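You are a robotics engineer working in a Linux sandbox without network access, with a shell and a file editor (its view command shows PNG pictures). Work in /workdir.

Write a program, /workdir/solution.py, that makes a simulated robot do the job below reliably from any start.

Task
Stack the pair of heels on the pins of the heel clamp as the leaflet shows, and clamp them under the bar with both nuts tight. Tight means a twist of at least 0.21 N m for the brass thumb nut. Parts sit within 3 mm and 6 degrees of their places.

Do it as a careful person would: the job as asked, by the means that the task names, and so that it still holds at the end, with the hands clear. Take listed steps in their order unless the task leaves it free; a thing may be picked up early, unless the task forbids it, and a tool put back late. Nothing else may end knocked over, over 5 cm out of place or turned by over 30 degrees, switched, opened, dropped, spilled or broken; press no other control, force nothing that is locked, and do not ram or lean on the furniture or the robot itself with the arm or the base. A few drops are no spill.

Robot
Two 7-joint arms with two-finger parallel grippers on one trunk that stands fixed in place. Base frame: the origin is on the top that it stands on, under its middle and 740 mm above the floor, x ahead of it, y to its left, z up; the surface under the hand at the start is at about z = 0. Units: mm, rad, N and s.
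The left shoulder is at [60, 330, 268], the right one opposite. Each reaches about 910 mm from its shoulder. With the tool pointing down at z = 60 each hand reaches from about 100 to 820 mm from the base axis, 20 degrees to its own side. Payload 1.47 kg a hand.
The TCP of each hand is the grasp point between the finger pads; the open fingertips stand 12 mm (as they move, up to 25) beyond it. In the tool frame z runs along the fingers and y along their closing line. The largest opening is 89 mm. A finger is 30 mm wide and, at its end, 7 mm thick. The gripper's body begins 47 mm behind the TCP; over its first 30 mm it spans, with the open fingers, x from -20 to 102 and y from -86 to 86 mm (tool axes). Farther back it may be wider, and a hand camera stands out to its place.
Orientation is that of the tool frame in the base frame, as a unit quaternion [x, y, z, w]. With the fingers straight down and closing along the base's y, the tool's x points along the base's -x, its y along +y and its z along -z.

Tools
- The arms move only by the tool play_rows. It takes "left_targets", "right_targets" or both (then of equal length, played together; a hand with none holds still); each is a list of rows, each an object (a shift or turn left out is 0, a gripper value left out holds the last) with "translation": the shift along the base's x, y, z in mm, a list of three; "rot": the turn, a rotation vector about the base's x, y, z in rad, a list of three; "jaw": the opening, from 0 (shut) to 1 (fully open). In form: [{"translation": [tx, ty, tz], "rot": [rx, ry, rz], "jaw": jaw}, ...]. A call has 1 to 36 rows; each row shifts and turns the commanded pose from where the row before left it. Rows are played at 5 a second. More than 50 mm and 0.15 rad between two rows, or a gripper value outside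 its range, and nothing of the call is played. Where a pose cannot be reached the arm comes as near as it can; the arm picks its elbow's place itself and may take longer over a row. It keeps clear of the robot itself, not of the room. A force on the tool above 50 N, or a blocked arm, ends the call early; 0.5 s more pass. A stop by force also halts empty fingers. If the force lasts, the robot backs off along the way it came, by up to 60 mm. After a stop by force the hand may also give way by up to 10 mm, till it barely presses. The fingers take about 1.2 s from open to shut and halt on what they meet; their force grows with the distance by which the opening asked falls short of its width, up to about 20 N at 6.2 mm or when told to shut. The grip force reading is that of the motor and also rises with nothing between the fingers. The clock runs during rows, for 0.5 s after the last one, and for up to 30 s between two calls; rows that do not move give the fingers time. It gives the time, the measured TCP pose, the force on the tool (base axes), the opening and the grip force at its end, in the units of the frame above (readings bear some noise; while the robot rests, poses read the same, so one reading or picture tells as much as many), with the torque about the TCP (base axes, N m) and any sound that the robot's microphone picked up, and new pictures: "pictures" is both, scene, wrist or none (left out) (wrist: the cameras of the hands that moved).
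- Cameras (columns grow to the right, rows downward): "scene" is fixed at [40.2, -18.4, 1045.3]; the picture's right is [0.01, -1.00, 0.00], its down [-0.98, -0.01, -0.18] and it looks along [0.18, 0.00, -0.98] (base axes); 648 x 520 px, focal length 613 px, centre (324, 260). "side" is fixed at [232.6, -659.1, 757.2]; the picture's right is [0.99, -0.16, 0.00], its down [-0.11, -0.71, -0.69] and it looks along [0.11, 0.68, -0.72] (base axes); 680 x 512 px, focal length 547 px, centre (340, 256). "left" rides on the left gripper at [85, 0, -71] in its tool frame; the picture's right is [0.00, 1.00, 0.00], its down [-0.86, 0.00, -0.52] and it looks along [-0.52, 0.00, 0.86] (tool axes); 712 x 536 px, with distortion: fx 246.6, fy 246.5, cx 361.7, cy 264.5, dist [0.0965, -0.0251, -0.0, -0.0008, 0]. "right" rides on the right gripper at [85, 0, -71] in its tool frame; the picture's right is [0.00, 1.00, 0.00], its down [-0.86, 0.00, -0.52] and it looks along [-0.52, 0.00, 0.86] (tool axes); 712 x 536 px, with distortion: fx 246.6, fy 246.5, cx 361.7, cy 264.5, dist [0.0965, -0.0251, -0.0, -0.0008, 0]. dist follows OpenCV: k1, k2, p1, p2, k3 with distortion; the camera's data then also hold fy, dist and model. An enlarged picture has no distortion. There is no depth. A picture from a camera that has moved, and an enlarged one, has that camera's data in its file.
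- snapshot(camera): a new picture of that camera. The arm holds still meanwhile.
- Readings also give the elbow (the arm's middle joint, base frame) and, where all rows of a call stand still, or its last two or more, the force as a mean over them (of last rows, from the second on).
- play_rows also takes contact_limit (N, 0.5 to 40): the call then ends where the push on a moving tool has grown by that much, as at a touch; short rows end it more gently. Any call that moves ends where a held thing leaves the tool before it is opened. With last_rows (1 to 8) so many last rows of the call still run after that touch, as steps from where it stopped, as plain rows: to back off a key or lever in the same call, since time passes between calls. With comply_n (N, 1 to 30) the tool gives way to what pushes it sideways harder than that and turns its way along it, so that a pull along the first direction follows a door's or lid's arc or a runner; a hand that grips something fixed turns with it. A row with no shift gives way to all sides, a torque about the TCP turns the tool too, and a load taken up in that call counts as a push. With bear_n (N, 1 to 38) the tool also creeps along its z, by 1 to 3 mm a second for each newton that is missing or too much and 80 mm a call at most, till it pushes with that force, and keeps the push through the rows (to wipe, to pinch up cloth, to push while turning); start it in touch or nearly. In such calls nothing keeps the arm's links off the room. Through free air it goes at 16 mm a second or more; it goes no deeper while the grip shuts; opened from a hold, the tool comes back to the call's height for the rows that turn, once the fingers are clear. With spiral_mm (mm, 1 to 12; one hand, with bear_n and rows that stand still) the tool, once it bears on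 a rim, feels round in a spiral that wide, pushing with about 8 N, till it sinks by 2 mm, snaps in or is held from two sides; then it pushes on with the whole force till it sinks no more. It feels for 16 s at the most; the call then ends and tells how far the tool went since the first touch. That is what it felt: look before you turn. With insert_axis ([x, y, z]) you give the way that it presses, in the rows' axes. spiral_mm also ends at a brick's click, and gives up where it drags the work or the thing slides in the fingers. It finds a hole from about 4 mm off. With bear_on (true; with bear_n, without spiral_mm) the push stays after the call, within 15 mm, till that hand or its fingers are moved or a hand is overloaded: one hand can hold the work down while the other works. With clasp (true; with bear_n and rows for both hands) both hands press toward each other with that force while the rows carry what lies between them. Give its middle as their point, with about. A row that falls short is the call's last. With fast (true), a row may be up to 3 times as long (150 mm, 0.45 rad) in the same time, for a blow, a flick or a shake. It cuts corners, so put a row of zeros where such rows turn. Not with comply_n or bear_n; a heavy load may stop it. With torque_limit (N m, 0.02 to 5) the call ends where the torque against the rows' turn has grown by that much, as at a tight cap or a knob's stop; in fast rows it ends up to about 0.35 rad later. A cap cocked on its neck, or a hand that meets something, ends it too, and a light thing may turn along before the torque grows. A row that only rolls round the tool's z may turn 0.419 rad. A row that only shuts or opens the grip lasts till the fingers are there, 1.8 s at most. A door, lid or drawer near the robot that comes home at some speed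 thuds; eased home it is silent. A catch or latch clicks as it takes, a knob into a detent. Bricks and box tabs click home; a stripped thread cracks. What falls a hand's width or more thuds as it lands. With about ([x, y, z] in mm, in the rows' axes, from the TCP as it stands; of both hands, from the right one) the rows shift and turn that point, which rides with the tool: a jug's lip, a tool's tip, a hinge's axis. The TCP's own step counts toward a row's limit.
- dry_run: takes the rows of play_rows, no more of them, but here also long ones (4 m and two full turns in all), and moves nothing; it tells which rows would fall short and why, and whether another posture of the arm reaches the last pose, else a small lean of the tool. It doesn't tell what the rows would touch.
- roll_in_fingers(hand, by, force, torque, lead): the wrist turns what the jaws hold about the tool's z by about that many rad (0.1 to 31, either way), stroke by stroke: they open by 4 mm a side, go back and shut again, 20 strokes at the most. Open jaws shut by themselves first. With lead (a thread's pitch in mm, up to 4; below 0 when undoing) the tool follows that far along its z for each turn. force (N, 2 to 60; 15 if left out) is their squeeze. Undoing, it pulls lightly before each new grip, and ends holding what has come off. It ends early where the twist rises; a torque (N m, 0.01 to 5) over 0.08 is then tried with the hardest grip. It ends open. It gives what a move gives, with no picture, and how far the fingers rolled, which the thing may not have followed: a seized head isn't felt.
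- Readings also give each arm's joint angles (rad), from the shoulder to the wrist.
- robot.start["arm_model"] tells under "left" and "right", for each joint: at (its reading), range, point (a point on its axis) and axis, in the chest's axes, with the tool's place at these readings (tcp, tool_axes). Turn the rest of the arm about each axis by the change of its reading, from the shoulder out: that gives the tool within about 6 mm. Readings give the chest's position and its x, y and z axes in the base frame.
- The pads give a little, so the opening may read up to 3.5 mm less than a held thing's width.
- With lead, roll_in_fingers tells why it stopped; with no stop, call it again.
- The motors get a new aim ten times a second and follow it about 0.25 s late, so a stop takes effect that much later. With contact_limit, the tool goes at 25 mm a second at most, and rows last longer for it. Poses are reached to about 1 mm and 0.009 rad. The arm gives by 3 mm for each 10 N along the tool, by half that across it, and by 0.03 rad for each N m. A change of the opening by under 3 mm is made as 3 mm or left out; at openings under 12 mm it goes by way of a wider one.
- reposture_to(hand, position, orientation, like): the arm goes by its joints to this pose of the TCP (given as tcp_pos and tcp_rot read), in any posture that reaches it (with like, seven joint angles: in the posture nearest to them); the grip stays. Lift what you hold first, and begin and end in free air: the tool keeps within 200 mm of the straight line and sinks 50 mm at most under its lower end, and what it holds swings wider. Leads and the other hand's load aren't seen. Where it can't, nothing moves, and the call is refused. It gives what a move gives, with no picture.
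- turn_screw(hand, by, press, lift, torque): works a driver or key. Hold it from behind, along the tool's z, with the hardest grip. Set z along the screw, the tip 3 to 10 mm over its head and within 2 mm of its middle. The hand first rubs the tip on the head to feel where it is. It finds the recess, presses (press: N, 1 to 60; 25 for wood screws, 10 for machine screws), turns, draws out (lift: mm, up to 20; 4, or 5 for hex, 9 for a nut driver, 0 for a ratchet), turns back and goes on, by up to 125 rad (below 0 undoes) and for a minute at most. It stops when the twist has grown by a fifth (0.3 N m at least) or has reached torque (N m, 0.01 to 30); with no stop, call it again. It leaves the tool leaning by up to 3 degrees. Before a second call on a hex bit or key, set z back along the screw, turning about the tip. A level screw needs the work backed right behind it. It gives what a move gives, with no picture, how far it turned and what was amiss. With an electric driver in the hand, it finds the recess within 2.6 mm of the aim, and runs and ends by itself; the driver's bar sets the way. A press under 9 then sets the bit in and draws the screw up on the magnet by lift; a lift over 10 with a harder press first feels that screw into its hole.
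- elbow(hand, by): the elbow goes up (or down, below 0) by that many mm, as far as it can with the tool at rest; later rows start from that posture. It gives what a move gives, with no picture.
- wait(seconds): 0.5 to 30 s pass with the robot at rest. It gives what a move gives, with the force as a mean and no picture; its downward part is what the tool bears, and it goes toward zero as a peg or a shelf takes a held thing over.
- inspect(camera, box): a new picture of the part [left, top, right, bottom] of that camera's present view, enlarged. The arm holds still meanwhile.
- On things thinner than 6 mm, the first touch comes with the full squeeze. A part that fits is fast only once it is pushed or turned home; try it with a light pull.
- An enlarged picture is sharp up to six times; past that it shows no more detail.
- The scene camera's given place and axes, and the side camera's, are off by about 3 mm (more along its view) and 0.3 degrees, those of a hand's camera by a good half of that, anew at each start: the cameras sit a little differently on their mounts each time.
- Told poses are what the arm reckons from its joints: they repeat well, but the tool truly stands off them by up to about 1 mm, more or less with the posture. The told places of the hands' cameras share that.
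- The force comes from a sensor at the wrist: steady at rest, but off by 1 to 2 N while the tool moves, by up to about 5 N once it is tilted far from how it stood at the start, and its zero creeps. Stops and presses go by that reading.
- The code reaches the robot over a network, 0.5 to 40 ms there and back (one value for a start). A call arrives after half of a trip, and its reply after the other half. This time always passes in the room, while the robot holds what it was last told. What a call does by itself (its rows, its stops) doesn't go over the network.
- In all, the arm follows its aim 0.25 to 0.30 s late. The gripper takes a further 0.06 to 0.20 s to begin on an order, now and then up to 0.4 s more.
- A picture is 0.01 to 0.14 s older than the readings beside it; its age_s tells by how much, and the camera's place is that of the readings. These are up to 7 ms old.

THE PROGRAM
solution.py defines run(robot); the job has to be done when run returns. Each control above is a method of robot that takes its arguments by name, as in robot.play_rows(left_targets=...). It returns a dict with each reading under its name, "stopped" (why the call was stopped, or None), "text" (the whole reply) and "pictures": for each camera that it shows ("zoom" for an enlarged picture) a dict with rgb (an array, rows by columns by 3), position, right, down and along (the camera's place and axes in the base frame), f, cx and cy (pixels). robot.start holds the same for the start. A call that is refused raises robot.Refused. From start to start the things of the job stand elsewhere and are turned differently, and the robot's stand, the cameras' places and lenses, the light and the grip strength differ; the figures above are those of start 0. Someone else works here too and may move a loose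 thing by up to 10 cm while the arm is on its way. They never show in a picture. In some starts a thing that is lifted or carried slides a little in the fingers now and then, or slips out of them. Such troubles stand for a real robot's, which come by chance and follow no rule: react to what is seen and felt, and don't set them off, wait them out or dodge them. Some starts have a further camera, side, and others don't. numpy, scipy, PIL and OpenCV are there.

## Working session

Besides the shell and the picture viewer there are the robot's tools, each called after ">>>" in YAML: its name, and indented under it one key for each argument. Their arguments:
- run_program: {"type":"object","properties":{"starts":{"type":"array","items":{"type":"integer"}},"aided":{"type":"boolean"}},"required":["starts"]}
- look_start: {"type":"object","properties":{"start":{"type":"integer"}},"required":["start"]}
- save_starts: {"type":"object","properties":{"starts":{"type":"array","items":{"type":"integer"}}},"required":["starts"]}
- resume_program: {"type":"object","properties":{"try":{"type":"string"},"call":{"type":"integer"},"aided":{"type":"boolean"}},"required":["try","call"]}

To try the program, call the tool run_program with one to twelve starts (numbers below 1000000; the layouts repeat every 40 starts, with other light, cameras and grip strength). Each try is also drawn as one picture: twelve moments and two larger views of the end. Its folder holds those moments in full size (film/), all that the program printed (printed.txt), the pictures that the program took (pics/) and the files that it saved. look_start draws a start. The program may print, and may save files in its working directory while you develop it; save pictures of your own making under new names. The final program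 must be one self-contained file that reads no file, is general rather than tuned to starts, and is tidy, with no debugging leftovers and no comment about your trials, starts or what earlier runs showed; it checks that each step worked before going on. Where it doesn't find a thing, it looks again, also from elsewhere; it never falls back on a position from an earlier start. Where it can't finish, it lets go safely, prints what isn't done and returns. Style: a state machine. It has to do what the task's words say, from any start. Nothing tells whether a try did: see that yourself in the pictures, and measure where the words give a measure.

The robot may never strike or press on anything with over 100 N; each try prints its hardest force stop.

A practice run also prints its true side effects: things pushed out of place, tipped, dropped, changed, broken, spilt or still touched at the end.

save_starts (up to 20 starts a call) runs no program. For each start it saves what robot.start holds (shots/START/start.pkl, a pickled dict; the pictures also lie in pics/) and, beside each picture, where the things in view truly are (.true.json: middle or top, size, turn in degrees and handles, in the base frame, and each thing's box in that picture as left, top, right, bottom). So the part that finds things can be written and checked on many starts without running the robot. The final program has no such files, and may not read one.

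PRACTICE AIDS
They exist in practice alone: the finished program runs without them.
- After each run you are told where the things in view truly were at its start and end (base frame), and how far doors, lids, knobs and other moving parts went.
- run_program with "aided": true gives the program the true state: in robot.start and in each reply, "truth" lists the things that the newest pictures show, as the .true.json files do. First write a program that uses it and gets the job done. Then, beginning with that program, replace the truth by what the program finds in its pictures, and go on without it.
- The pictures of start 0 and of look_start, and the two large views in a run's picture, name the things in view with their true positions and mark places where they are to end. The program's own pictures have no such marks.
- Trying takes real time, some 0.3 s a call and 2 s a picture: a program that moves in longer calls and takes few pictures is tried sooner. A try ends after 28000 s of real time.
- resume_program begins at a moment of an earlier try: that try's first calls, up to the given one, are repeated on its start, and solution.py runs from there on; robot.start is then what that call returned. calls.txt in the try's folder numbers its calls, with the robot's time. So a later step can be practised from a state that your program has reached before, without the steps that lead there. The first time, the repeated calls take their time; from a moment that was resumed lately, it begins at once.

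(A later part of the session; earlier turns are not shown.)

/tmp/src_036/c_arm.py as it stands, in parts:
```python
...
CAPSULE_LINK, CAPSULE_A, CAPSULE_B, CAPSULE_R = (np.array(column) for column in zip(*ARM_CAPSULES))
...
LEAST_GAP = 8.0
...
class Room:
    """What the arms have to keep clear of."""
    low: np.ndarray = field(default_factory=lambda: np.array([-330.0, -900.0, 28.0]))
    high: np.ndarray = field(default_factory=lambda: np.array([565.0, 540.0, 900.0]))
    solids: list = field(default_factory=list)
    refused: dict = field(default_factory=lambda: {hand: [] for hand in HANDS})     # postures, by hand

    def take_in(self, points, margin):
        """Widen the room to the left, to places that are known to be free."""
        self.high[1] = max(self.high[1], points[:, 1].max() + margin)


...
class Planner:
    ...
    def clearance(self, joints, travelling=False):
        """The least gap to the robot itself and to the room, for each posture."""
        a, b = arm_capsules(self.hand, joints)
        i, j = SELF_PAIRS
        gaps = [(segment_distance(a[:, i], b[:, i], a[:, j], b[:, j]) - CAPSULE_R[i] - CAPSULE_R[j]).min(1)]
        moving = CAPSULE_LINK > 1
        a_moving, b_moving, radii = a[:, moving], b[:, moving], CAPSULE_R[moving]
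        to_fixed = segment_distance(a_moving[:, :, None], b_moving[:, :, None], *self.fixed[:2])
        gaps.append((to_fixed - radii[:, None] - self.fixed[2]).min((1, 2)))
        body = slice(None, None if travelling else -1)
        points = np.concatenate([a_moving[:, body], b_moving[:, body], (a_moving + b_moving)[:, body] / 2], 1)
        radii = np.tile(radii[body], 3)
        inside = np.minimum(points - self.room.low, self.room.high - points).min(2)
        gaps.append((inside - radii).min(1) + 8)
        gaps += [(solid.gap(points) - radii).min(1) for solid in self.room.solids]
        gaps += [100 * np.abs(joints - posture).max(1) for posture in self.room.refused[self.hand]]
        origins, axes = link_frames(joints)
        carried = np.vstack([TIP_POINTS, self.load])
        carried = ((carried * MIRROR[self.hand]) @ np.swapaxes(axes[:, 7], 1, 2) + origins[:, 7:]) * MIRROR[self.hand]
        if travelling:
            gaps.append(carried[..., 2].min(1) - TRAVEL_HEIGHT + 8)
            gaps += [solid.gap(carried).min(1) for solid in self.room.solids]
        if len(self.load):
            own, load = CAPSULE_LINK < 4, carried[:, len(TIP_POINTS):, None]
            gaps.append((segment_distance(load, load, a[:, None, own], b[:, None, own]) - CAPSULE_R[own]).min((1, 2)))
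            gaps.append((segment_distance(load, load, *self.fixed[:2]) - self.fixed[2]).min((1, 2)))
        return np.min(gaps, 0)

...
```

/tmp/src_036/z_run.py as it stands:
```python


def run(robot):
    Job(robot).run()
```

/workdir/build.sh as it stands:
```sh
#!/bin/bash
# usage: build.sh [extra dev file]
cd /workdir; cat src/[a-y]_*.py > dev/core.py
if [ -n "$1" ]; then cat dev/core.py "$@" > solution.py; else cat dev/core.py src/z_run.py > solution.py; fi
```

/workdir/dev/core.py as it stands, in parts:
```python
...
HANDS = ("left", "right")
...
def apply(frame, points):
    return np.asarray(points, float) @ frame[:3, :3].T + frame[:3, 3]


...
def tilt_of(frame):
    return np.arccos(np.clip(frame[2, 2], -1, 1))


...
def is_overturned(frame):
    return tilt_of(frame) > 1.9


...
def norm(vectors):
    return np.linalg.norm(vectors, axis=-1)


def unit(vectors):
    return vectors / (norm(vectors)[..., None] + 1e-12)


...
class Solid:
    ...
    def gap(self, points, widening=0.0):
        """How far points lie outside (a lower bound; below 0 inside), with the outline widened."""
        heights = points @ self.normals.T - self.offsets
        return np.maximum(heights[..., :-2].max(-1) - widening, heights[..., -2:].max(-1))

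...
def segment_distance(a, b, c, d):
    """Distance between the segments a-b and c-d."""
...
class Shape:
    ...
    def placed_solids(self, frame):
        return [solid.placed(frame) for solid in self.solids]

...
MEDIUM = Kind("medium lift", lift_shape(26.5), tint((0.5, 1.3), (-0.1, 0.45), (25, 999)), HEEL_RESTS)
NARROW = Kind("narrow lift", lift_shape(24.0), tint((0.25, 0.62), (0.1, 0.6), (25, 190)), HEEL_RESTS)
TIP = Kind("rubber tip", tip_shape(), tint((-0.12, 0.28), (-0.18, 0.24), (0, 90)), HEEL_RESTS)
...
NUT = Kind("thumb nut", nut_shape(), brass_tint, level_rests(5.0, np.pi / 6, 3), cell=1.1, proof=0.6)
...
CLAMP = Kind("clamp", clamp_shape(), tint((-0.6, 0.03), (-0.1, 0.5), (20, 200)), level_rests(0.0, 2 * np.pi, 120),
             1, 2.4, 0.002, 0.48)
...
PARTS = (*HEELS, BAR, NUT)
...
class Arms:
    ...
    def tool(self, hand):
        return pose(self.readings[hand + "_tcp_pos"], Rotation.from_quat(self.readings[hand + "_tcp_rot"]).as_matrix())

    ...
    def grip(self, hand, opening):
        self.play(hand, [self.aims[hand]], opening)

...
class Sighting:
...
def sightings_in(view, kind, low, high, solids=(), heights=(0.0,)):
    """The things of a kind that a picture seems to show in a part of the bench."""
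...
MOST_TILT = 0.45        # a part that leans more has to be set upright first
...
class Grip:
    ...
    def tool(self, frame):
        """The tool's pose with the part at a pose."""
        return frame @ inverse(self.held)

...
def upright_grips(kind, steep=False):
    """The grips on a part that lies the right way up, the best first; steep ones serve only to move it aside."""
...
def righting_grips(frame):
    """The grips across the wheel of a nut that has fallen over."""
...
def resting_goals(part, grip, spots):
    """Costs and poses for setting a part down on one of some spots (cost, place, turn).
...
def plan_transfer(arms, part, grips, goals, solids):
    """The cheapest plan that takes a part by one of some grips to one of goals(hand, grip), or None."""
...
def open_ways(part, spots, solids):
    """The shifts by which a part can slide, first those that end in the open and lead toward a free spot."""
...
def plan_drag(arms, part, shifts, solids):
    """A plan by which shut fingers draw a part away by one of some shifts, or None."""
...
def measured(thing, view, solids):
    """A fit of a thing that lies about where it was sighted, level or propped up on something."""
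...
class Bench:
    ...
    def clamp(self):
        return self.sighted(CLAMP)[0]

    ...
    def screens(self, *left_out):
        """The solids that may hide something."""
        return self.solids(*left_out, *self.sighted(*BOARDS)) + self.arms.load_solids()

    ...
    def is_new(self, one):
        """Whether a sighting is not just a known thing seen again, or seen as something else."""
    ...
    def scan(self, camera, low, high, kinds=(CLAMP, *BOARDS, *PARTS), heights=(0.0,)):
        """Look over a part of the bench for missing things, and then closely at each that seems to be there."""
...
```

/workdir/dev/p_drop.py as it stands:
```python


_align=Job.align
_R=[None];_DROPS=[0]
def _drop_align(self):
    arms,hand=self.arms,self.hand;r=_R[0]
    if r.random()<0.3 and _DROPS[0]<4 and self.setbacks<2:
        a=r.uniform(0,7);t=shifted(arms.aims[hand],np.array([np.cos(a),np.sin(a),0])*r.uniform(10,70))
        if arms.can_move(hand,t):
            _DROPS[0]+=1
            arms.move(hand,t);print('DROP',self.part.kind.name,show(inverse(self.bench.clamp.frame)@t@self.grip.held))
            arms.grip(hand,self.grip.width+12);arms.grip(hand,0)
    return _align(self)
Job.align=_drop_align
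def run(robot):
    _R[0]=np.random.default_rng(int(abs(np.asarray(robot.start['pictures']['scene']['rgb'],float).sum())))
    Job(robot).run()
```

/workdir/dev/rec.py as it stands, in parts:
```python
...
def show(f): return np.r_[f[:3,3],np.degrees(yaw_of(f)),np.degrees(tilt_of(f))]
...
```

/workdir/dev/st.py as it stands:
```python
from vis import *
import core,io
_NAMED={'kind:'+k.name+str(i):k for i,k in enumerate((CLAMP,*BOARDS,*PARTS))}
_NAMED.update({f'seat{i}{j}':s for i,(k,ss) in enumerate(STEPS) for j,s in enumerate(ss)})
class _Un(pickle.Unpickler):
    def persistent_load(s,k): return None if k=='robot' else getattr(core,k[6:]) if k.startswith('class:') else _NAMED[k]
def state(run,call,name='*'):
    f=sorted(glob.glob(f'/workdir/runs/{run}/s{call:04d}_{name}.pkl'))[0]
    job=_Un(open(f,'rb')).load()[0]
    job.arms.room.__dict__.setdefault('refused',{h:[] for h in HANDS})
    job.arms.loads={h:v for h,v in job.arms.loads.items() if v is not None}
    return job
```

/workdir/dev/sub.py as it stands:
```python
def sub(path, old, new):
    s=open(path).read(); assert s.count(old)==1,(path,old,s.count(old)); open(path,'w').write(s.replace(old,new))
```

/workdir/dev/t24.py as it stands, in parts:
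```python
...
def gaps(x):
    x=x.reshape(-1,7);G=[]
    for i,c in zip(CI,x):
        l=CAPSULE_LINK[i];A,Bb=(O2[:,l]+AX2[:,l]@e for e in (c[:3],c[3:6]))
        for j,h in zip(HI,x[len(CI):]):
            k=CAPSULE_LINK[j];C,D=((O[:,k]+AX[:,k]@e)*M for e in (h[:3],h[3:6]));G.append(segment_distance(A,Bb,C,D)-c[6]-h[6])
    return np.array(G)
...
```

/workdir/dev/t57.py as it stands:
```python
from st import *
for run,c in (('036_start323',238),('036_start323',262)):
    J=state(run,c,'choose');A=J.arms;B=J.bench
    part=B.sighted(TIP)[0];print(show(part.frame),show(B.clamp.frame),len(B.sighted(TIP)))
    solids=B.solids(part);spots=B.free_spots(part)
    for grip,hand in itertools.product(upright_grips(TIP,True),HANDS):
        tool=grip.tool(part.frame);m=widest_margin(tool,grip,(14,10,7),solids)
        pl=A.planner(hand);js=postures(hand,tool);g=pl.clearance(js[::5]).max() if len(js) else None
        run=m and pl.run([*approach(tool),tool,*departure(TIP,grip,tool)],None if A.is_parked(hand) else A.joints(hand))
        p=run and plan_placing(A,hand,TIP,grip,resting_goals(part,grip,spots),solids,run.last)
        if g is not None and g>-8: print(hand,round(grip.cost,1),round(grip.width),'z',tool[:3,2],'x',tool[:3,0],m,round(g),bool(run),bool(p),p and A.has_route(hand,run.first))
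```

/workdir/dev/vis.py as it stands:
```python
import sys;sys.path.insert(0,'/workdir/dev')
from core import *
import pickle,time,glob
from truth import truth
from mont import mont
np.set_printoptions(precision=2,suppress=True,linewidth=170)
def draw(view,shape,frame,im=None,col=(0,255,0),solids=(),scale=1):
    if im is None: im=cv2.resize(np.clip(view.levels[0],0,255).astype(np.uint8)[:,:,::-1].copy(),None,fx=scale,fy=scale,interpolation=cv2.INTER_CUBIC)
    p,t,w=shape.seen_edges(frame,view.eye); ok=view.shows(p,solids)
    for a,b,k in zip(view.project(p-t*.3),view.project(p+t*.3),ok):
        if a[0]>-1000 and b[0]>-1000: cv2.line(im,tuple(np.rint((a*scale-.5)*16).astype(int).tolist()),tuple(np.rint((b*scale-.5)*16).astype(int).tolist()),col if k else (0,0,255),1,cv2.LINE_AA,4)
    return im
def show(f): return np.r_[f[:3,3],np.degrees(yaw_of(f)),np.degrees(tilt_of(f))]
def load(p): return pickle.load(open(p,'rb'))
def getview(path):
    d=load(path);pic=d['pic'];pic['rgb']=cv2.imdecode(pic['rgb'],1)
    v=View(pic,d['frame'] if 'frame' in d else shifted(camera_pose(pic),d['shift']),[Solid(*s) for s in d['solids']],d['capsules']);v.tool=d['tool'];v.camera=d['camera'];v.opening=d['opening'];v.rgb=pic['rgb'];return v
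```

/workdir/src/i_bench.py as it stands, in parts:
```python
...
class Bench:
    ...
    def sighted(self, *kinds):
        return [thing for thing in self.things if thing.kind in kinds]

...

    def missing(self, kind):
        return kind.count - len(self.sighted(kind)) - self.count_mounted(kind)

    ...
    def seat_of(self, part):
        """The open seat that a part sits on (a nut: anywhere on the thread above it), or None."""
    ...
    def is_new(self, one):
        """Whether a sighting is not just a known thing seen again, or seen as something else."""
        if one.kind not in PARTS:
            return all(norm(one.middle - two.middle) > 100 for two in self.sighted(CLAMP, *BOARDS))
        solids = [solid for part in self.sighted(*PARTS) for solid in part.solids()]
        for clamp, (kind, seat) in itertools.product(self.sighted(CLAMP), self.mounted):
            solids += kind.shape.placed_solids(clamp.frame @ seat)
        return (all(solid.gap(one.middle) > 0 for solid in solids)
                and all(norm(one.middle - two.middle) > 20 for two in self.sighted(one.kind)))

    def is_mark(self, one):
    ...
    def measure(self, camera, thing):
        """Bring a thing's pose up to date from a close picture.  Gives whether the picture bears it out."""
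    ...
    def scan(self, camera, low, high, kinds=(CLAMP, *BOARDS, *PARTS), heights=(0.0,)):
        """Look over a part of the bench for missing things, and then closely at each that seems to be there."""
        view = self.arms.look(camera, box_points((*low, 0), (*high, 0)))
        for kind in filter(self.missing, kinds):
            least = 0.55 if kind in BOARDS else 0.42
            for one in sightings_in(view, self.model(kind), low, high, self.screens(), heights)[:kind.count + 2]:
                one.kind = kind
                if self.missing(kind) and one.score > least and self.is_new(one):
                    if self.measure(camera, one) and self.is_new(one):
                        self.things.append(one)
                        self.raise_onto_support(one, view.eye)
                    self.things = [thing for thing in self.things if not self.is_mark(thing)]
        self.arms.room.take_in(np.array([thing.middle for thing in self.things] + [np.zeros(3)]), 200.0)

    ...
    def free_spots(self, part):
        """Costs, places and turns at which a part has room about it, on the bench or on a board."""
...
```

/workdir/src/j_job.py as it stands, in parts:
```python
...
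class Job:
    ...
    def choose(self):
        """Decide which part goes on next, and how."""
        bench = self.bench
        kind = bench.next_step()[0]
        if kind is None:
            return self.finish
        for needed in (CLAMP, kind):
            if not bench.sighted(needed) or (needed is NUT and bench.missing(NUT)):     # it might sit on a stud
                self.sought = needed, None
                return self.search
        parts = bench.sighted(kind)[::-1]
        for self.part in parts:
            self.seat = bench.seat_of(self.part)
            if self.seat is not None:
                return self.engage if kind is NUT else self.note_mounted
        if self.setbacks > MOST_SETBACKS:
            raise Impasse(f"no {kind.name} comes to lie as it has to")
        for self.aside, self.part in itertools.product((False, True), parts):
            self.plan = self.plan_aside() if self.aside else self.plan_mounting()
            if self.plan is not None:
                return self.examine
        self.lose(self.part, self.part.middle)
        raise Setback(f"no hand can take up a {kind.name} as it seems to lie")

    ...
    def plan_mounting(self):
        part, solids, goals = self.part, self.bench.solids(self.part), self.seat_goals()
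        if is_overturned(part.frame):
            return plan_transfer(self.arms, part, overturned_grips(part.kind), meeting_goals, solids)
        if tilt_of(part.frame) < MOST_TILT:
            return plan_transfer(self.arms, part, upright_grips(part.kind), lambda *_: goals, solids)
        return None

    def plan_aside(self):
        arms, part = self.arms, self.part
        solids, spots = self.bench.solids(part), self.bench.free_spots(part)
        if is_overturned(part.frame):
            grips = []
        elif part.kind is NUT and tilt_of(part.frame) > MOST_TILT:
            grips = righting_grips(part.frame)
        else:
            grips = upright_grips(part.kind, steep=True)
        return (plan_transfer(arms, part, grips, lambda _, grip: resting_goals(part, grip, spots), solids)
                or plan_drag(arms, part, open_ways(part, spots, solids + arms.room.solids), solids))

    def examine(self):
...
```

```bash
cd /workdir/dev; cat > t60.py <<'EOF'
from st import *
def test(run,c,kind,far,close,place):
    J=state(run,c,'search');B=J.bench;scr=B.screens()
    mids=[apply(B.clamp.frame@seat,k.middle) for k,seat in B.mounted if k is kind];print('mounted',mids)
    ray=lambda f,v:[round(float(norm(np.cross(m-v.eye,unit(apply(f,kind.middle)-v.eye)))),1) for m in mids]
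    for n in far:
        v=getview(f'/workdir/runs/{run}/v{n:03d}.pkl');t=time.time()
        S=sightings_in(v,kind,np.array(place)-150,np.array(place)+150,scr,(0.,22.,45.))
        print(run,n,f'{time.time()-t:.1f}s')
        for s in S[:4]:
            t=time.time();r=measured(s,v,scr);print('   ',show(s.frame),f'{s.score:.2f}',B.is_new(s),ray(s.frame,v),'->',show(r.frame),f'{r.support:.2f} {r.seen:.2f}',ray(r.frame,v),f'{time.time()-t:.1f}s')
    for n,g in close:
        v=getview(f'/workdir/runs/{run}/v{n:03d}.pkl');t=time.time()
        F=[f for f in load(f'/workdir/runs/{run}/fits.pkl') if f[1]==[n]][0]
        r=measured(Sighting(kind,F[2],0),v,scr);print('  close',n,show(F[2]),ray(F[2],v),'->',show(r.frame),f'{r.support:.2f} {r.seen:.2f}',ray(r.frame,v),f'{time.time()-t:.1f}s')
test('036_start344',288,TIP,(95,96,100,101),((97,0),(102,0),(103,0),(107,0)),(252,63))
EOF
timeout 550 python3 t60.py
```

```text
mounted [array([251.56,  63.14,  41.52])]
036_start344 95 28.2s
    [253.06  63.09  44.51 173.42  26.88] 0.70 True [1.1] -> [252.06  63.22  39.1  173.16   6.24] 0.87 0.53 [0.5] 1.2s
    [365.74  39.85  31.86 171.5   51.53] 0.67 True [117.4] -> [366.19  39.5   30.59 179.2   51.57] 0.90 1.00 [117.7] 1.0s
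036_start344 96 40.9s
    [250.76  68.88  51.87 172.48  30.21] 0.75 True [2.5] -> [250.77  68.63  51.3  172.87  27.45] 0.76 0.98 [2.5] 1.7s
    [ 358.43   48.44   50.86 -130.98   54.02] 0.52 True [107.6] -> [ 358.35   48.44   50.82 -131.94   53.54] 0.52 1.00 [107.6] 5.8s
    [212.38  74.91  30.62 -49.12  63.21] 0.26 True [39.9] -> [212.81  74.35  28.81 -51.14  62.56] 0.37 0.54 [39.0] 3.6s
036_start344 100 36.7s
    [365.75  40.37  34.16 176.15  52.08] 0.74 True [117.6] -> [366.26  39.61  30.62 179.2   51.64] 0.89 1.00 [117.8] 1.8s
    [ 254.99   61.43   47.07 -176.39   32.86] 0.64 True [1.2] -> [252.14  63.49  39.36 173.17   2.18] 0.76 0.86 [0.3] 1.3s
036_start344 101 25.9s
    [251.54  66.26  47.12 178.15  26.2 ] 0.70 True [1.7] -> [251.46  66.14  46.23 178.34  22.94] 0.73 0.89 [1.7] 1.2s
    [364.93  41.9   34.81 144.37  52.33] 0.58 True [108.3] -> [364.49  42.55  36.21 145.11  52.3 ] 0.56 1.00 [108.4] 3.0s
    [212.3   76.9   31.07 -49.14  63.03] 0.26 True [40.7] -> [201.18  59.22  30.91 -10.12  29.25] 0.47 0.83 [45.5] 3.1s
  close 97 [252.04  69.02  50.13 174.77   8.19] [2.7] -> [252.96  69.96  53.64 173.62  12.17] 0.62 0.94 [2.7] 4.2s
  close 102 [252.74  69.2   50.68 174.5    8.6 ] [2.5] -> [252.45  70.21  54.03 171.63  19.6 ] 0.64 1.00 [2.7] 5.8s
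  close 103 [252.45  70.2   54.02 171.67  19.64] [5.6] -> [249.61  66.57  48.77 173.75   8.59] 0.73 0.94 [1.4] 2.1s
  close 107 [252.02  69.92  51.45 174.39   8.54] [3.0] -> [252.89  70.56  53.79 173.65  12.78] 0.67 0.94 [3.1] 6.2s
```

```bash
cd /workdir/dev; timeout 500 python3 t57.py; cd ..; grep -n "== \|!!" runs/036_start323/log.txt | tail -40
```

```text
[ 176.06 -311.94    0.37   24.49    0.33] [ 278.32 -282.9     0.29   86.19    0.1 ] 1
left 0.9 48 z [ 0. -0. -1.] x [0.91 0.41 0.  ] 14 -5 False False None
right 0.9 48 z [ 0. -0. -1.] x [0.91 0.41 0.  ] 14 -5 False False None
left 1.5 48 z [-0.15 -0.07 -0.99] x [ 0.9   0.41 -0.17] 14 2 False False None
right 1.5 48 z [-0.15 -0.07 -0.99] x [ 0.9   0.41 -0.17] 14 2 False False None
left 3.0 48 z [-0.31 -0.15 -0.94] x [ 0.86  0.39 -0.34] None 19 False False None
right 3.0 48 z [-0.31 -0.15 -0.94] x [ 0.86  0.39 -0.34] None 19 False False None
left 3.5 48 z [ 0. -0. -1.] x [0.91 0.41 0.  ] 14 -2 False False None
right 3.5 48 z [ 0. -0. -1.] x [0.91 0.41 0.  ] 14 -2 False False None
left 4.0 48 z [-0.15 -0.07 -0.99] x [ 0.9   0.41 -0.17] 14 -3 False False None
right 4.0 48 z [-0.15 -0.07 -0.99] x [ 0.9   0.41 -0.17] 14 -3 False False None
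left 4.0 48 z [-0.23 -0.11 -0.97] x [ 0.88  0.4  -0.25] 14 7 False False None
right 4.0 48 z [-0.23 -0.11 -0.97] x [ 0.88  0.4  -0.25] 14 7 False False None
left 4.5 48 z [-0.43 -0.2  -0.88] x [ 0.8   0.36 -0.48] None 14 False False None
right 4.5 48 z [-0.43 -0.2  -0.88] x [ 0.8   0.36 -0.48] None 14 False False None
left 4.5 48 z [-0.43 -0.2  -0.88] x [-0.8  -0.36  0.48] 14 -8 False False None
right 4.5 48 z [-0.43 -0.2  -0.88] x [-0.8  -0.36  0.48] 14 -8 False False None
left 4.8 48 z [-0.37 -0.17 -0.91] x [ 0.83  0.38 -0.41] None 17 False False None
right 4.8 48 z [-0.37 -0.17 -0.91] x [ 0.83  0.38 -0.41] None 17 False False None
left 5.0 48 z [-0.55 -0.25 -0.8 ] x [ 0.73  0.33 -0.6 ] None -4 False False None
right 5.0 48 z [-0.55 -0.25 -0.8 ] x [ 0.73  0.33 -0.6 ] None -4 False False None
left 5.0 48 z [-0.55 -0.25 -0.8 ] x [-0.73 -0.33  0.6 ] None 12 False False None
right 5.0 48 z [-0.55 -0.25 -0.8 ] x [-0.73 -0.33  0.6 ] None 12 False False None
left 6.0 48 z [-0.65 -0.3  -0.7 ] x [-0.64 -0.29  0.72] None 12 False False None
right 6.0 48 z [-0.65 -0.3  -0.7 ] x [-0.64 -0.29  0.72] None 12 False False None
[ 172.54 -334.82    0.4    25.38    0.45] [ 278.32 -282.9     0.29   86.19    0.1 ] 1
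left 1.5 48 z [-0.15 -0.08 -0.99] x [ 0.89  0.42 -0.17] 14 -3 False False None
right 1.5 48 z [-0.15 -0.08 -0.99] x [ 0.89  0.42 -0.17] 14 -3 False False None
left 3.0 48 z [-0.3  -0.15 -0.94] x [ 0.85  0.4  -0.34] None 5 False False None
right 3.0 48 z [-0.3  -0.15 -0.94] x [ 0.85  0.4  -0.34] None 5 False False None
left 3.5 48 z [ 0.01 -0.   -1.  ] x [0.9  0.43 0.  ] 14 -6 False False None
right 3.5 48 z [ 0.01 -0.   -1.  ] x [0.9  0.43 0.  ] 14 -6 False False None
left 4.0 48 z [-0.15 -0.08 -0.99] x [ 0.89  0.42 -0.17] 14 -8 False False None
right 4.0 48 z [-0.15 -0.08 -0.99] x [ 0.89  0.42 -0.17] 14 -8 False False None
left 4.0 48 z [-0.23 -0.11 -0.97] x [ 0.87  0.41 -0.25] 14 1 False False None
right 4.0 48 z [-0.23 -0.11 -0.97] x [ 0.87  0.41 -0.25] 14 1 False False None
left 4.5 48 z [-0.43 -0.21 -0.88] x [ 0.8   0.37 -0.48] None 6 False False None
right 4.5 48 z [-0.43 -0.21 -0.88] x [ 0.8   0.37 -0.48] None 6 False False None
left 4.8 48 z [-0.36 -0.18 -0.91] x [ 0.83  0.39 -0.4 ] None 3 False False None
right 4.8 48 z [-0.36 -0.18 -0.91] x [ 0.83  0.39 -0.4 ] None 3 False False None
left 5.0 48 z [-0.54 -0.26 -0.8 ] x [ 0.72  0.34 -0.6 ] None -4 False False None
right 5.0 48 z [-0.54 -0.26 -0.8 ] x [ 0.72  0.34 -0.6 ] None -4 False False None
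left 5.0 48 z [-0.54 -0.26 -0.8 ] x [-0.72 -0.34  0.6 ] None 7 False False None
right 5.0 48 z [-0.54 -0.26 -0.8 ] x [-0.72 -0.34  0.6 ] None 7 False False None
left 6.0 48 z [-0.64 -0.31 -0.7 ] x [-0.63 -0.3   0.71] None 11 False False None
right 6.0 48 z [-0.64 -0.31 -0.7 ] x [-0.63 -0.3   0.71] None 11 False False None
381:== recover c256 t422.3 cpu124 rubber tip 
382:== choose c256 t422.3 cpu124 rubber tip 
383:== search c256 t422.3 cpu124 rubber tip 
389:== choose c262 t432.5 cpu127 rubber tip 
390:!! Setback no hand can take up a rubber tip as it seems to lie
391:== recover c262 t432.5 cpu143 rubber tip 
392:== search c262 t432.5 cpu143 rubber tip 
403:!! Setback reposture_to was refused: it found no way there; nothing moved
404:== recover c268 t460.3 cpu144 rubber tip 
405:== choose c268 t460.3 cpu144 rubber tip 
406:== search c268 t460.3 cpu144 rubber tip 
413:== choose c275 t471.2 cpu147 rubber tip 
414:!! Setback no hand can take up a rubber tip as it seems to lie
415:== recover c275 t471.2 cpu159 rubber tip 
416:== search c275 t471.2 cpu159 rubber tip 
426:!! Setback reposture_to was refused: it found no way there; nothing moved
427:== recover c280 t494.6 cpu161 rubber tip 
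428:== choose c280 t494.6 cpu161 rubber tip 
429:== search c280 t494.6 cpu161 rubber tip 
435:== choose c286 t504.1 cpu164 rubber tip 
436:!! Setback no hand can take up a rubber tip as it seems to lie
437:== recover c286 t504.1 cpu177 rubber tip 
438:== search c286 t504.1 cpu177 rubber tip 
441:== choose c289 t521.0 cpu178 rubber tip 
442:!! Setback no hand can take up a rubber tip as it seems to lie
443:== recover c289 t521.0 cpu192 rubber tip 
444:== search c289 t521.0 cpu192 rubber tip 
447:== choose c292 t536.7 cpu193 rubber tip 
448:!! Setback no hand can take up a rubber tip as it seems to lie
449:== recover c292 t536.7 cpu208 rubber tip 
450:== search c292 t536.7 cpu208 rubber tip 
453:== choose c295 t552.9 cpu209 rubber tip 
454:!! Setback no hand can take up a rubber tip as it seems to lie
455:== recover c295 t552.9 cpu223 rubber tip 
456:== search c295 t552.9 cpu223 rubber tip 
459:== choose c298 t569.2 cpu224 rubber tip 
460:!! Setback no hand can take up a rubber tip as it seems to lie
461:== give_up c298 t569.2 cpu236 rubber tip 
462:== recover c298 t569.2 cpu236 rubber tip 
463:== finish c298 t569.2 cpu236 rubber tip 
```

```bash
cd /workdir/dev && python3 - <<'EOF'
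from sub import sub
sub('../src/i_bench.py','''        solids = [solid for part in self.sighted(*PARTS) for solid in part.solids()]
        for clamp, (kind, seat) in itertools.product(self.sighted(CLAMP), self.mounted):
            solids += kind.shape.placed_solids(clamp.frame @ seat)
        return (all(solid.gap(one.middle) > 0 for solid in solids)
                and all(norm(one.middle - two.middle) > 20 for two in self.sighted(one.kind)))
''','''        solids = [solid for part in self.sighted(*PARTS) + self.mounted_parts() for solid in part.solids()]
        return (all(solid.gap(one.middle) > 0 for solid in solids)
                and all(norm(one.middle - two.middle) > 20 for two in self.sighted(one.kind)))

    def is_mirage(self, one, eye):
        """Whether a doubtful sighting is a mounted part, taken for a loose one that hovers in front of it."""
        misses = [norm(np.cross(part.middle - eye, unit(one.middle - eye))) for part in self.mounted_parts()]
        return one.score < 0.82 and min(misses, default=np.inf) < 6 and self.seat_of(one) is None
''')
sub('../src/i_bench.py','''    def missing(self, kind):''','''    def mounted_parts(self):
        return [Sighting(kind, clamp.frame @ seat, 1.0) for clamp in self.sighted(CLAMP) for kind, seat in self.mounted]

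    def missing(self, kind):''')
sub('../src/i_bench.py','''                    if self.measure(camera, one) and self.is_new(one):
''','''                    if self.measure(camera, one) and self.is_new(one) and not self.is_mirage(one, view.eye):
''')
sub('../src/c_arm.py','''    refused: dict = field(default_factory=lambda: {hand: [] for hand in HANDS})     # postures, by hand
''','''    refused: dict = field(default_factory=lambda: {hand: [] for hand in HANDS})     # postures, by hand
    leeway: float = 0.0     # how much nearer than usual an arm may come to the robot itself
''')
sub('../src/c_arm.py','''        gaps = [(segment_distance(a[:, i], b[:, i], a[:, j], b[:, j]) - CAPSULE_R[i] - CAPSULE_R[j]).min(1)]
        moving''','''        to_itself = (segment_distance(a[:, i], b[:, i], a[:, j], b[:, j]) - CAPSULE_R[i] - CAPSULE_R[j]).min(1)
        moving''')
sub('../src/c_arm.py','''        gaps.append((to_fixed - radii[:, None] - self.fixed[2]).min((1, 2)))
''','''        gaps = [np.minimum(to_itself, (to_fixed - radii[:, None] - self.fixed[2]).min((1, 2))) + self.room.leeway]
''')
sub('../src/j_job.py','''        for self.aside, self.part in itertools.product((False, True), parts):
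            self.plan = self.plan_aside() if self.aside else self.plan_mounting()
            if self.plan is not None:
                return self.examine
''','''        ways = [(way, leeway) for leeway in (0.0, LEAST_GAP) for way in (self.plan_mounting, self.plan_aside)]
        for (way, self.arms.room.leeway), self.part in itertools.product(ways + [(self.plan_drawing, 4.0)], parts):
            self.plan, self.aside = way(), way != self.plan_mounting
            if self.plan is not None:
                return self.examine
''')
sub('../src/j_job.py','''        arms, part = self.arms, self.part
        solids, spots = self.bench.solids(part), self.bench.free_spots(part)
        if is_overturned(part.frame):
            grips = []
        elif part.kind is NUT and tilt_of(part.frame) > MOST_TILT:
            grips = righting_grips(part.frame)
        else:
            grips = upright_grips(part.kind, steep=True)
        return (plan_transfer(arms, part, grips, lambda _, grip: resting_goals(part, grip, spots), solids)
                or plan_drag(arms, part, open_ways(part, spots, solids + arms.room.solids), solids))
''','''        part, solids, spots = self.part, self.bench.solids(self.part), self.bench.free_spots(self.part)
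        if is_overturned(part.frame):
            return None
        fallen = part.kind is NUT and tilt_of(part.frame) > MOST_TILT
        grips = righting_grips(part.frame) if fallen else upright_grips(part.kind, steep=True)
        return plan_transfer(self.arms, part, grips, lambda _, grip: resting_goals(part, grip, spots), solids)

    def plan_drawing(self):
        part, solids, spots = self.part, self.bench.solids(self.part), self.bench.free_spots(self.part)
        return plan_drag(self.arms, part, open_ways(part, spots, solids + self.arms.room.solids), solids)
''')
EOF
cd ..; ./build.sh dev/rec.py dev/p_drop.py; cd dev; cat > t61.py <<'EOF'
from st import *
for run,c,k in (('036_start323',238,TIP),('036_start323',262,TIP),('034_start275',186,NARROW)):
    J=state(run,c,'choose');A=J.arms;B=J.bench;t=time.time();J.setbacks=0
    try: s=J.choose()
    except Setback as e: print(e);continue
    p=J.plan;part=J.part
    print(show(part.frame),s.__name__,J.aside,A.room.leeway,p and (type(p).__name__,p.hand,p.grip.cost,getattr(p,'shift',0),show(p.grip.tool(part.frame)),p.cost),time.time()-t)
EOF
timeout 550 python3 t61.py; grep -n "== " ../runs/036_start323/log.txt | sed -n 60,100p; grep -n "LEAST_GAP" ../src/*.py
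```

```text
[ 176.06 -311.94    0.37   24.49    0.33] examine False 8.0 ('Plan', 'left', 1.5, 0, array([ 174.81, -312.36,   26.65, -152.01,  170.39]), np.float64(3.664235021716957)) 16.816660404205322
[ 172.54 -334.82    0.4    25.38    0.45] examine True 4.0 ('Drag', 'right', 2.0, array([ 20.  , -34.64,   0.  ]), array([ 186.51, -334.8 ,   35.39, -180.  ,  155.94]), np.float64(2.046002491787248)) 34.45544481277466
[ 389.3  -308.64   14.25 -173.49    0.69] examine True 4.0 ('Drag', 'right', 0.0, array([ -0., -40.,   0.]), array([ 389.45, -309.6 ,   46.81,   49.4 ,  180.  ]), np.float64(4.6015885571062376e-05)) 14.508495807647705
254:== choose c183 t300.4 cpu99 narrow lift 
255:== choose c183 t300.4 cpu99 narrow lift 
256:== examine c183 t300.4 cpu100 narrow lift left grip0.0 cost1.3
264:== grasp c190 t313.7 cpu102 narrow lift 
270:== carry c195 t323.3 cpu102 narrow lift 
273:== align c197 t329.4 cpu103 narrow lift 
279:== insert c202 t331.4 cpu104 narrow lift 
284:== check c206 t339.1 cpu104 narrow lift 
286:== choose c207 t339.1 cpu106 narrow lift 
287:== choose c207 t339.1 cpu106 narrow lift 
288:== examine c207 t339.1 cpu109 rubber tip right grip0.0 cost1.5
296:== grasp c214 t354.7 cpu110 rubber tip 
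302:== carry c219 t363.3 cpu110 rubber tip 
304:== align c220 t366.6 cpu111 rubber tip 
316:== insert c225 t368.5 cpu112 rubber tip 
351:== check c237 t383.1 cpu113 rubber tip 
353:== choose c238 t383.1 cpu113 rubber tip 
354:== choose c238 t383.1 cpu113 rubber tip 
355:== examine c238 t383.1 cpu121 rubber tip right grip1.0 cost2.0 ASIDE
362:== draw_out c244 t397.5 cpu122 rubber tip 
368:== search c249 t407.8 cpu122 rubber tip 
381:== recover c256 t422.3 cpu124 rubber tip 
382:== choose c256 t422.3 cpu124 rubber tip 
383:== search c256 t422.3 cpu124 rubber tip 
389:== choose c262 t432.5 cpu127 rubber tip 
391:== recover c262 t432.5 cpu143 rubber tip 
392:== search c262 t432.5 cpu143 rubber tip 
404:== recover c268 t460.3 cpu144 rubber tip 
405:== choose c268 t460.3 cpu144 rubber tip 
406:== search c268 t460.3 cpu144 rubber tip 
413:== choose c275 t471.2 cpu147 rubber tip 
415:== recover c275 t471.2 cpu159 rubber tip 
416:== search c275 t471.2 cpu159 rubber tip 
427:== recover c280 t494.6 cpu161 rubber tip 
428:== choose c280 t494.6 cpu161 rubber tip 
429:== search c280 t494.6 cpu161 rubber tip 
435:== choose c286 t504.1 cpu164 rubber tip 
437:== recover c286 t504.1 cpu177 rubber tip 
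438:== search c286 t504.1 cpu177 rubber tip 
441:== choose c289 t521.0 cpu178 rubber tip 
443:== recover c289 t521.0 cpu192 rubber tip 
../src/c_arm.py:33:LEAST_GAP = 8.0
../src/c_arm.py:163:    return np.maximum(30 - gaps, 0) / 15 + 99 * (gaps < LEAST_GAP)
../src/c_arm.py:221:            joints, reached = follow(self.hand, ways[-1], step) if gaps[-1].max() >= LEAST_GAP else (ways[-1], False)
../src/c_arm.py:231:        if not (gaps[:, -1] >= LEAST_GAP).any():
../src/f_arms.py:117:            if not (reached & in_range(joints) & (planner.clearance(joints) >= LEAST_GAP))[0]:
../src/j_job.py:122:        ways = [(way, leeway) for leeway in (0.0, LEAST_GAP) for way in (self.plan_mounting, self.plan_aside)]
```

```bash
cd /workdir/dev && python3 - <<'EOF'
from sub import sub
sub('../src/j_job.py','''        ways = [(way, leeway) for leeway in (0.0, LEAST_GAP) for way in (self.plan_mounting, self.plan_aside)]
        for (way, self.arms.room.leeway), self.part in itertools.product(ways + [(self.plan_drawing, 4.0)], parts):
''','''        ways = [*itertools.product((0.0, 4.0, 8.0), (self.plan_mounting, self.plan_aside)), (4.0, self.plan_drawing)]
        for (self.arms.room.leeway, way), self.part in itertools.product(ways, parts):
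''')
EOF
cd ..; ./build.sh dev/rec.py dev/p_drop.py; cd dev; timeout 550 python3 t61.py; cat > t62.py <<'EOF'
from st import *
for run,c,kind,far,place in (('036_start344',288,TIP,(95,96),(252,63)),('036_start350',96,MEDIUM,(47,),(220,-60))):
    J=state(run,c,'search');B=J.bench
    for n in far:
        v=getview(f'/workdir/runs/{run}/v{n:03d}.pkl');J.arms.look=lambda *a:v;t=time.time()
        B.scan('x',np.array(place)-150,np.array(place)+150,(kind,),(0.,22.,45.))
        for p in B.sighted(kind):print(run,n,show(p.frame),p.score,time.time()-t)
        t=time.time();J.setbacks=0
        try:
            s=J.choose();p=J.plan;part=J.part
            print('  ',show(part.frame),s.__name__,J.aside,J.arms.room.leeway,p and (type(p).__name__,p.hand,p.grip.cost,getattr(p,'shift',0),show(p.grip.tool(part.frame)),p.cost),time.time()-t)
        except Setback as e: print(e)
        B.things=[p for p in B.things if not(p.kind is kind and tilt_of(p.frame)>.3)]
EOF
timeout 400 python3 t62.py
```

```text
[ 176.06 -311.94    0.37   24.49    0.33] examine True 4.0 ('Plan', 'left', 4.0, 0, array([ 172.09, -313.6 ,   27.35, -153.24,  165.24]), np.float64(6.759183031794121)) 26.24013614654541
[ 172.54 -334.82    0.4    25.38    0.45] examine True 4.0 ('Drag', 'right', 2.0, array([ 20.  , -34.64,   0.  ]), array([ 186.51, -334.8 ,   35.39, -180.  ,  155.94]), np.float64(2.046002491787248)) 55.75174069404602
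[ 389.3  -308.64   14.25 -173.49    0.69] examine True 4.0 ('Drag', 'right', 0.0, array([ -0., -40.,   0.]), array([ 389.45, -309.6 ,   46.81,   49.4 ,  180.  ]), np.float64(4.6015885571062376e-05)) 24.826971769332886
036_start344 95 [366.19  39.5   30.59 179.2   51.57] 0.8978320589593807 21.739089250564575
   [366.19  39.5   30.59 179.2   51.57] examine True 0.0 ('Plan', 'left', 6.0, 0, array([381.15,  35.61,  54.36,  73.21, 171.34]), np.float64(9.170429564422543)) 9.596482992172241
   [366.19  39.5   30.59 179.2   51.57] search True 0.0 ('Plan', 'left', 6.0, 0, array([381.15,  35.61,  54.36,  73.21, 171.34]), np.float64(9.170429564422543)) 0.00035309791564941406
036_start350 47 [394.57 213.99   9.08  -0.23   0.13] 0.9544078708707854 40.115379333496094
036_start350 47 [220.04 -68.53  30.53 -91.03  39.13] 0.9262476086330689 40.11676788330078
   [394.57 213.99   9.08  -0.23   0.13] examine False 0.0 ('Plan', 'right', 0.0, 0, array([394.57, 216.19,  32.81, 152.59, 179.87]), np.float64(1.253089209455555)) 2.1969685554504395
```

```bash
cd /workdir; ./build.sh dev/rec.py dev/p_drop.py; rm -rf /tmp/src_037; cp -r src /tmp/src_037; python3 -c "import ast;ast.parse(open('solution.py').read())"; awk 'length>120{print FILENAME": "FNR}' src/*.py
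```

```text
(no output)
```

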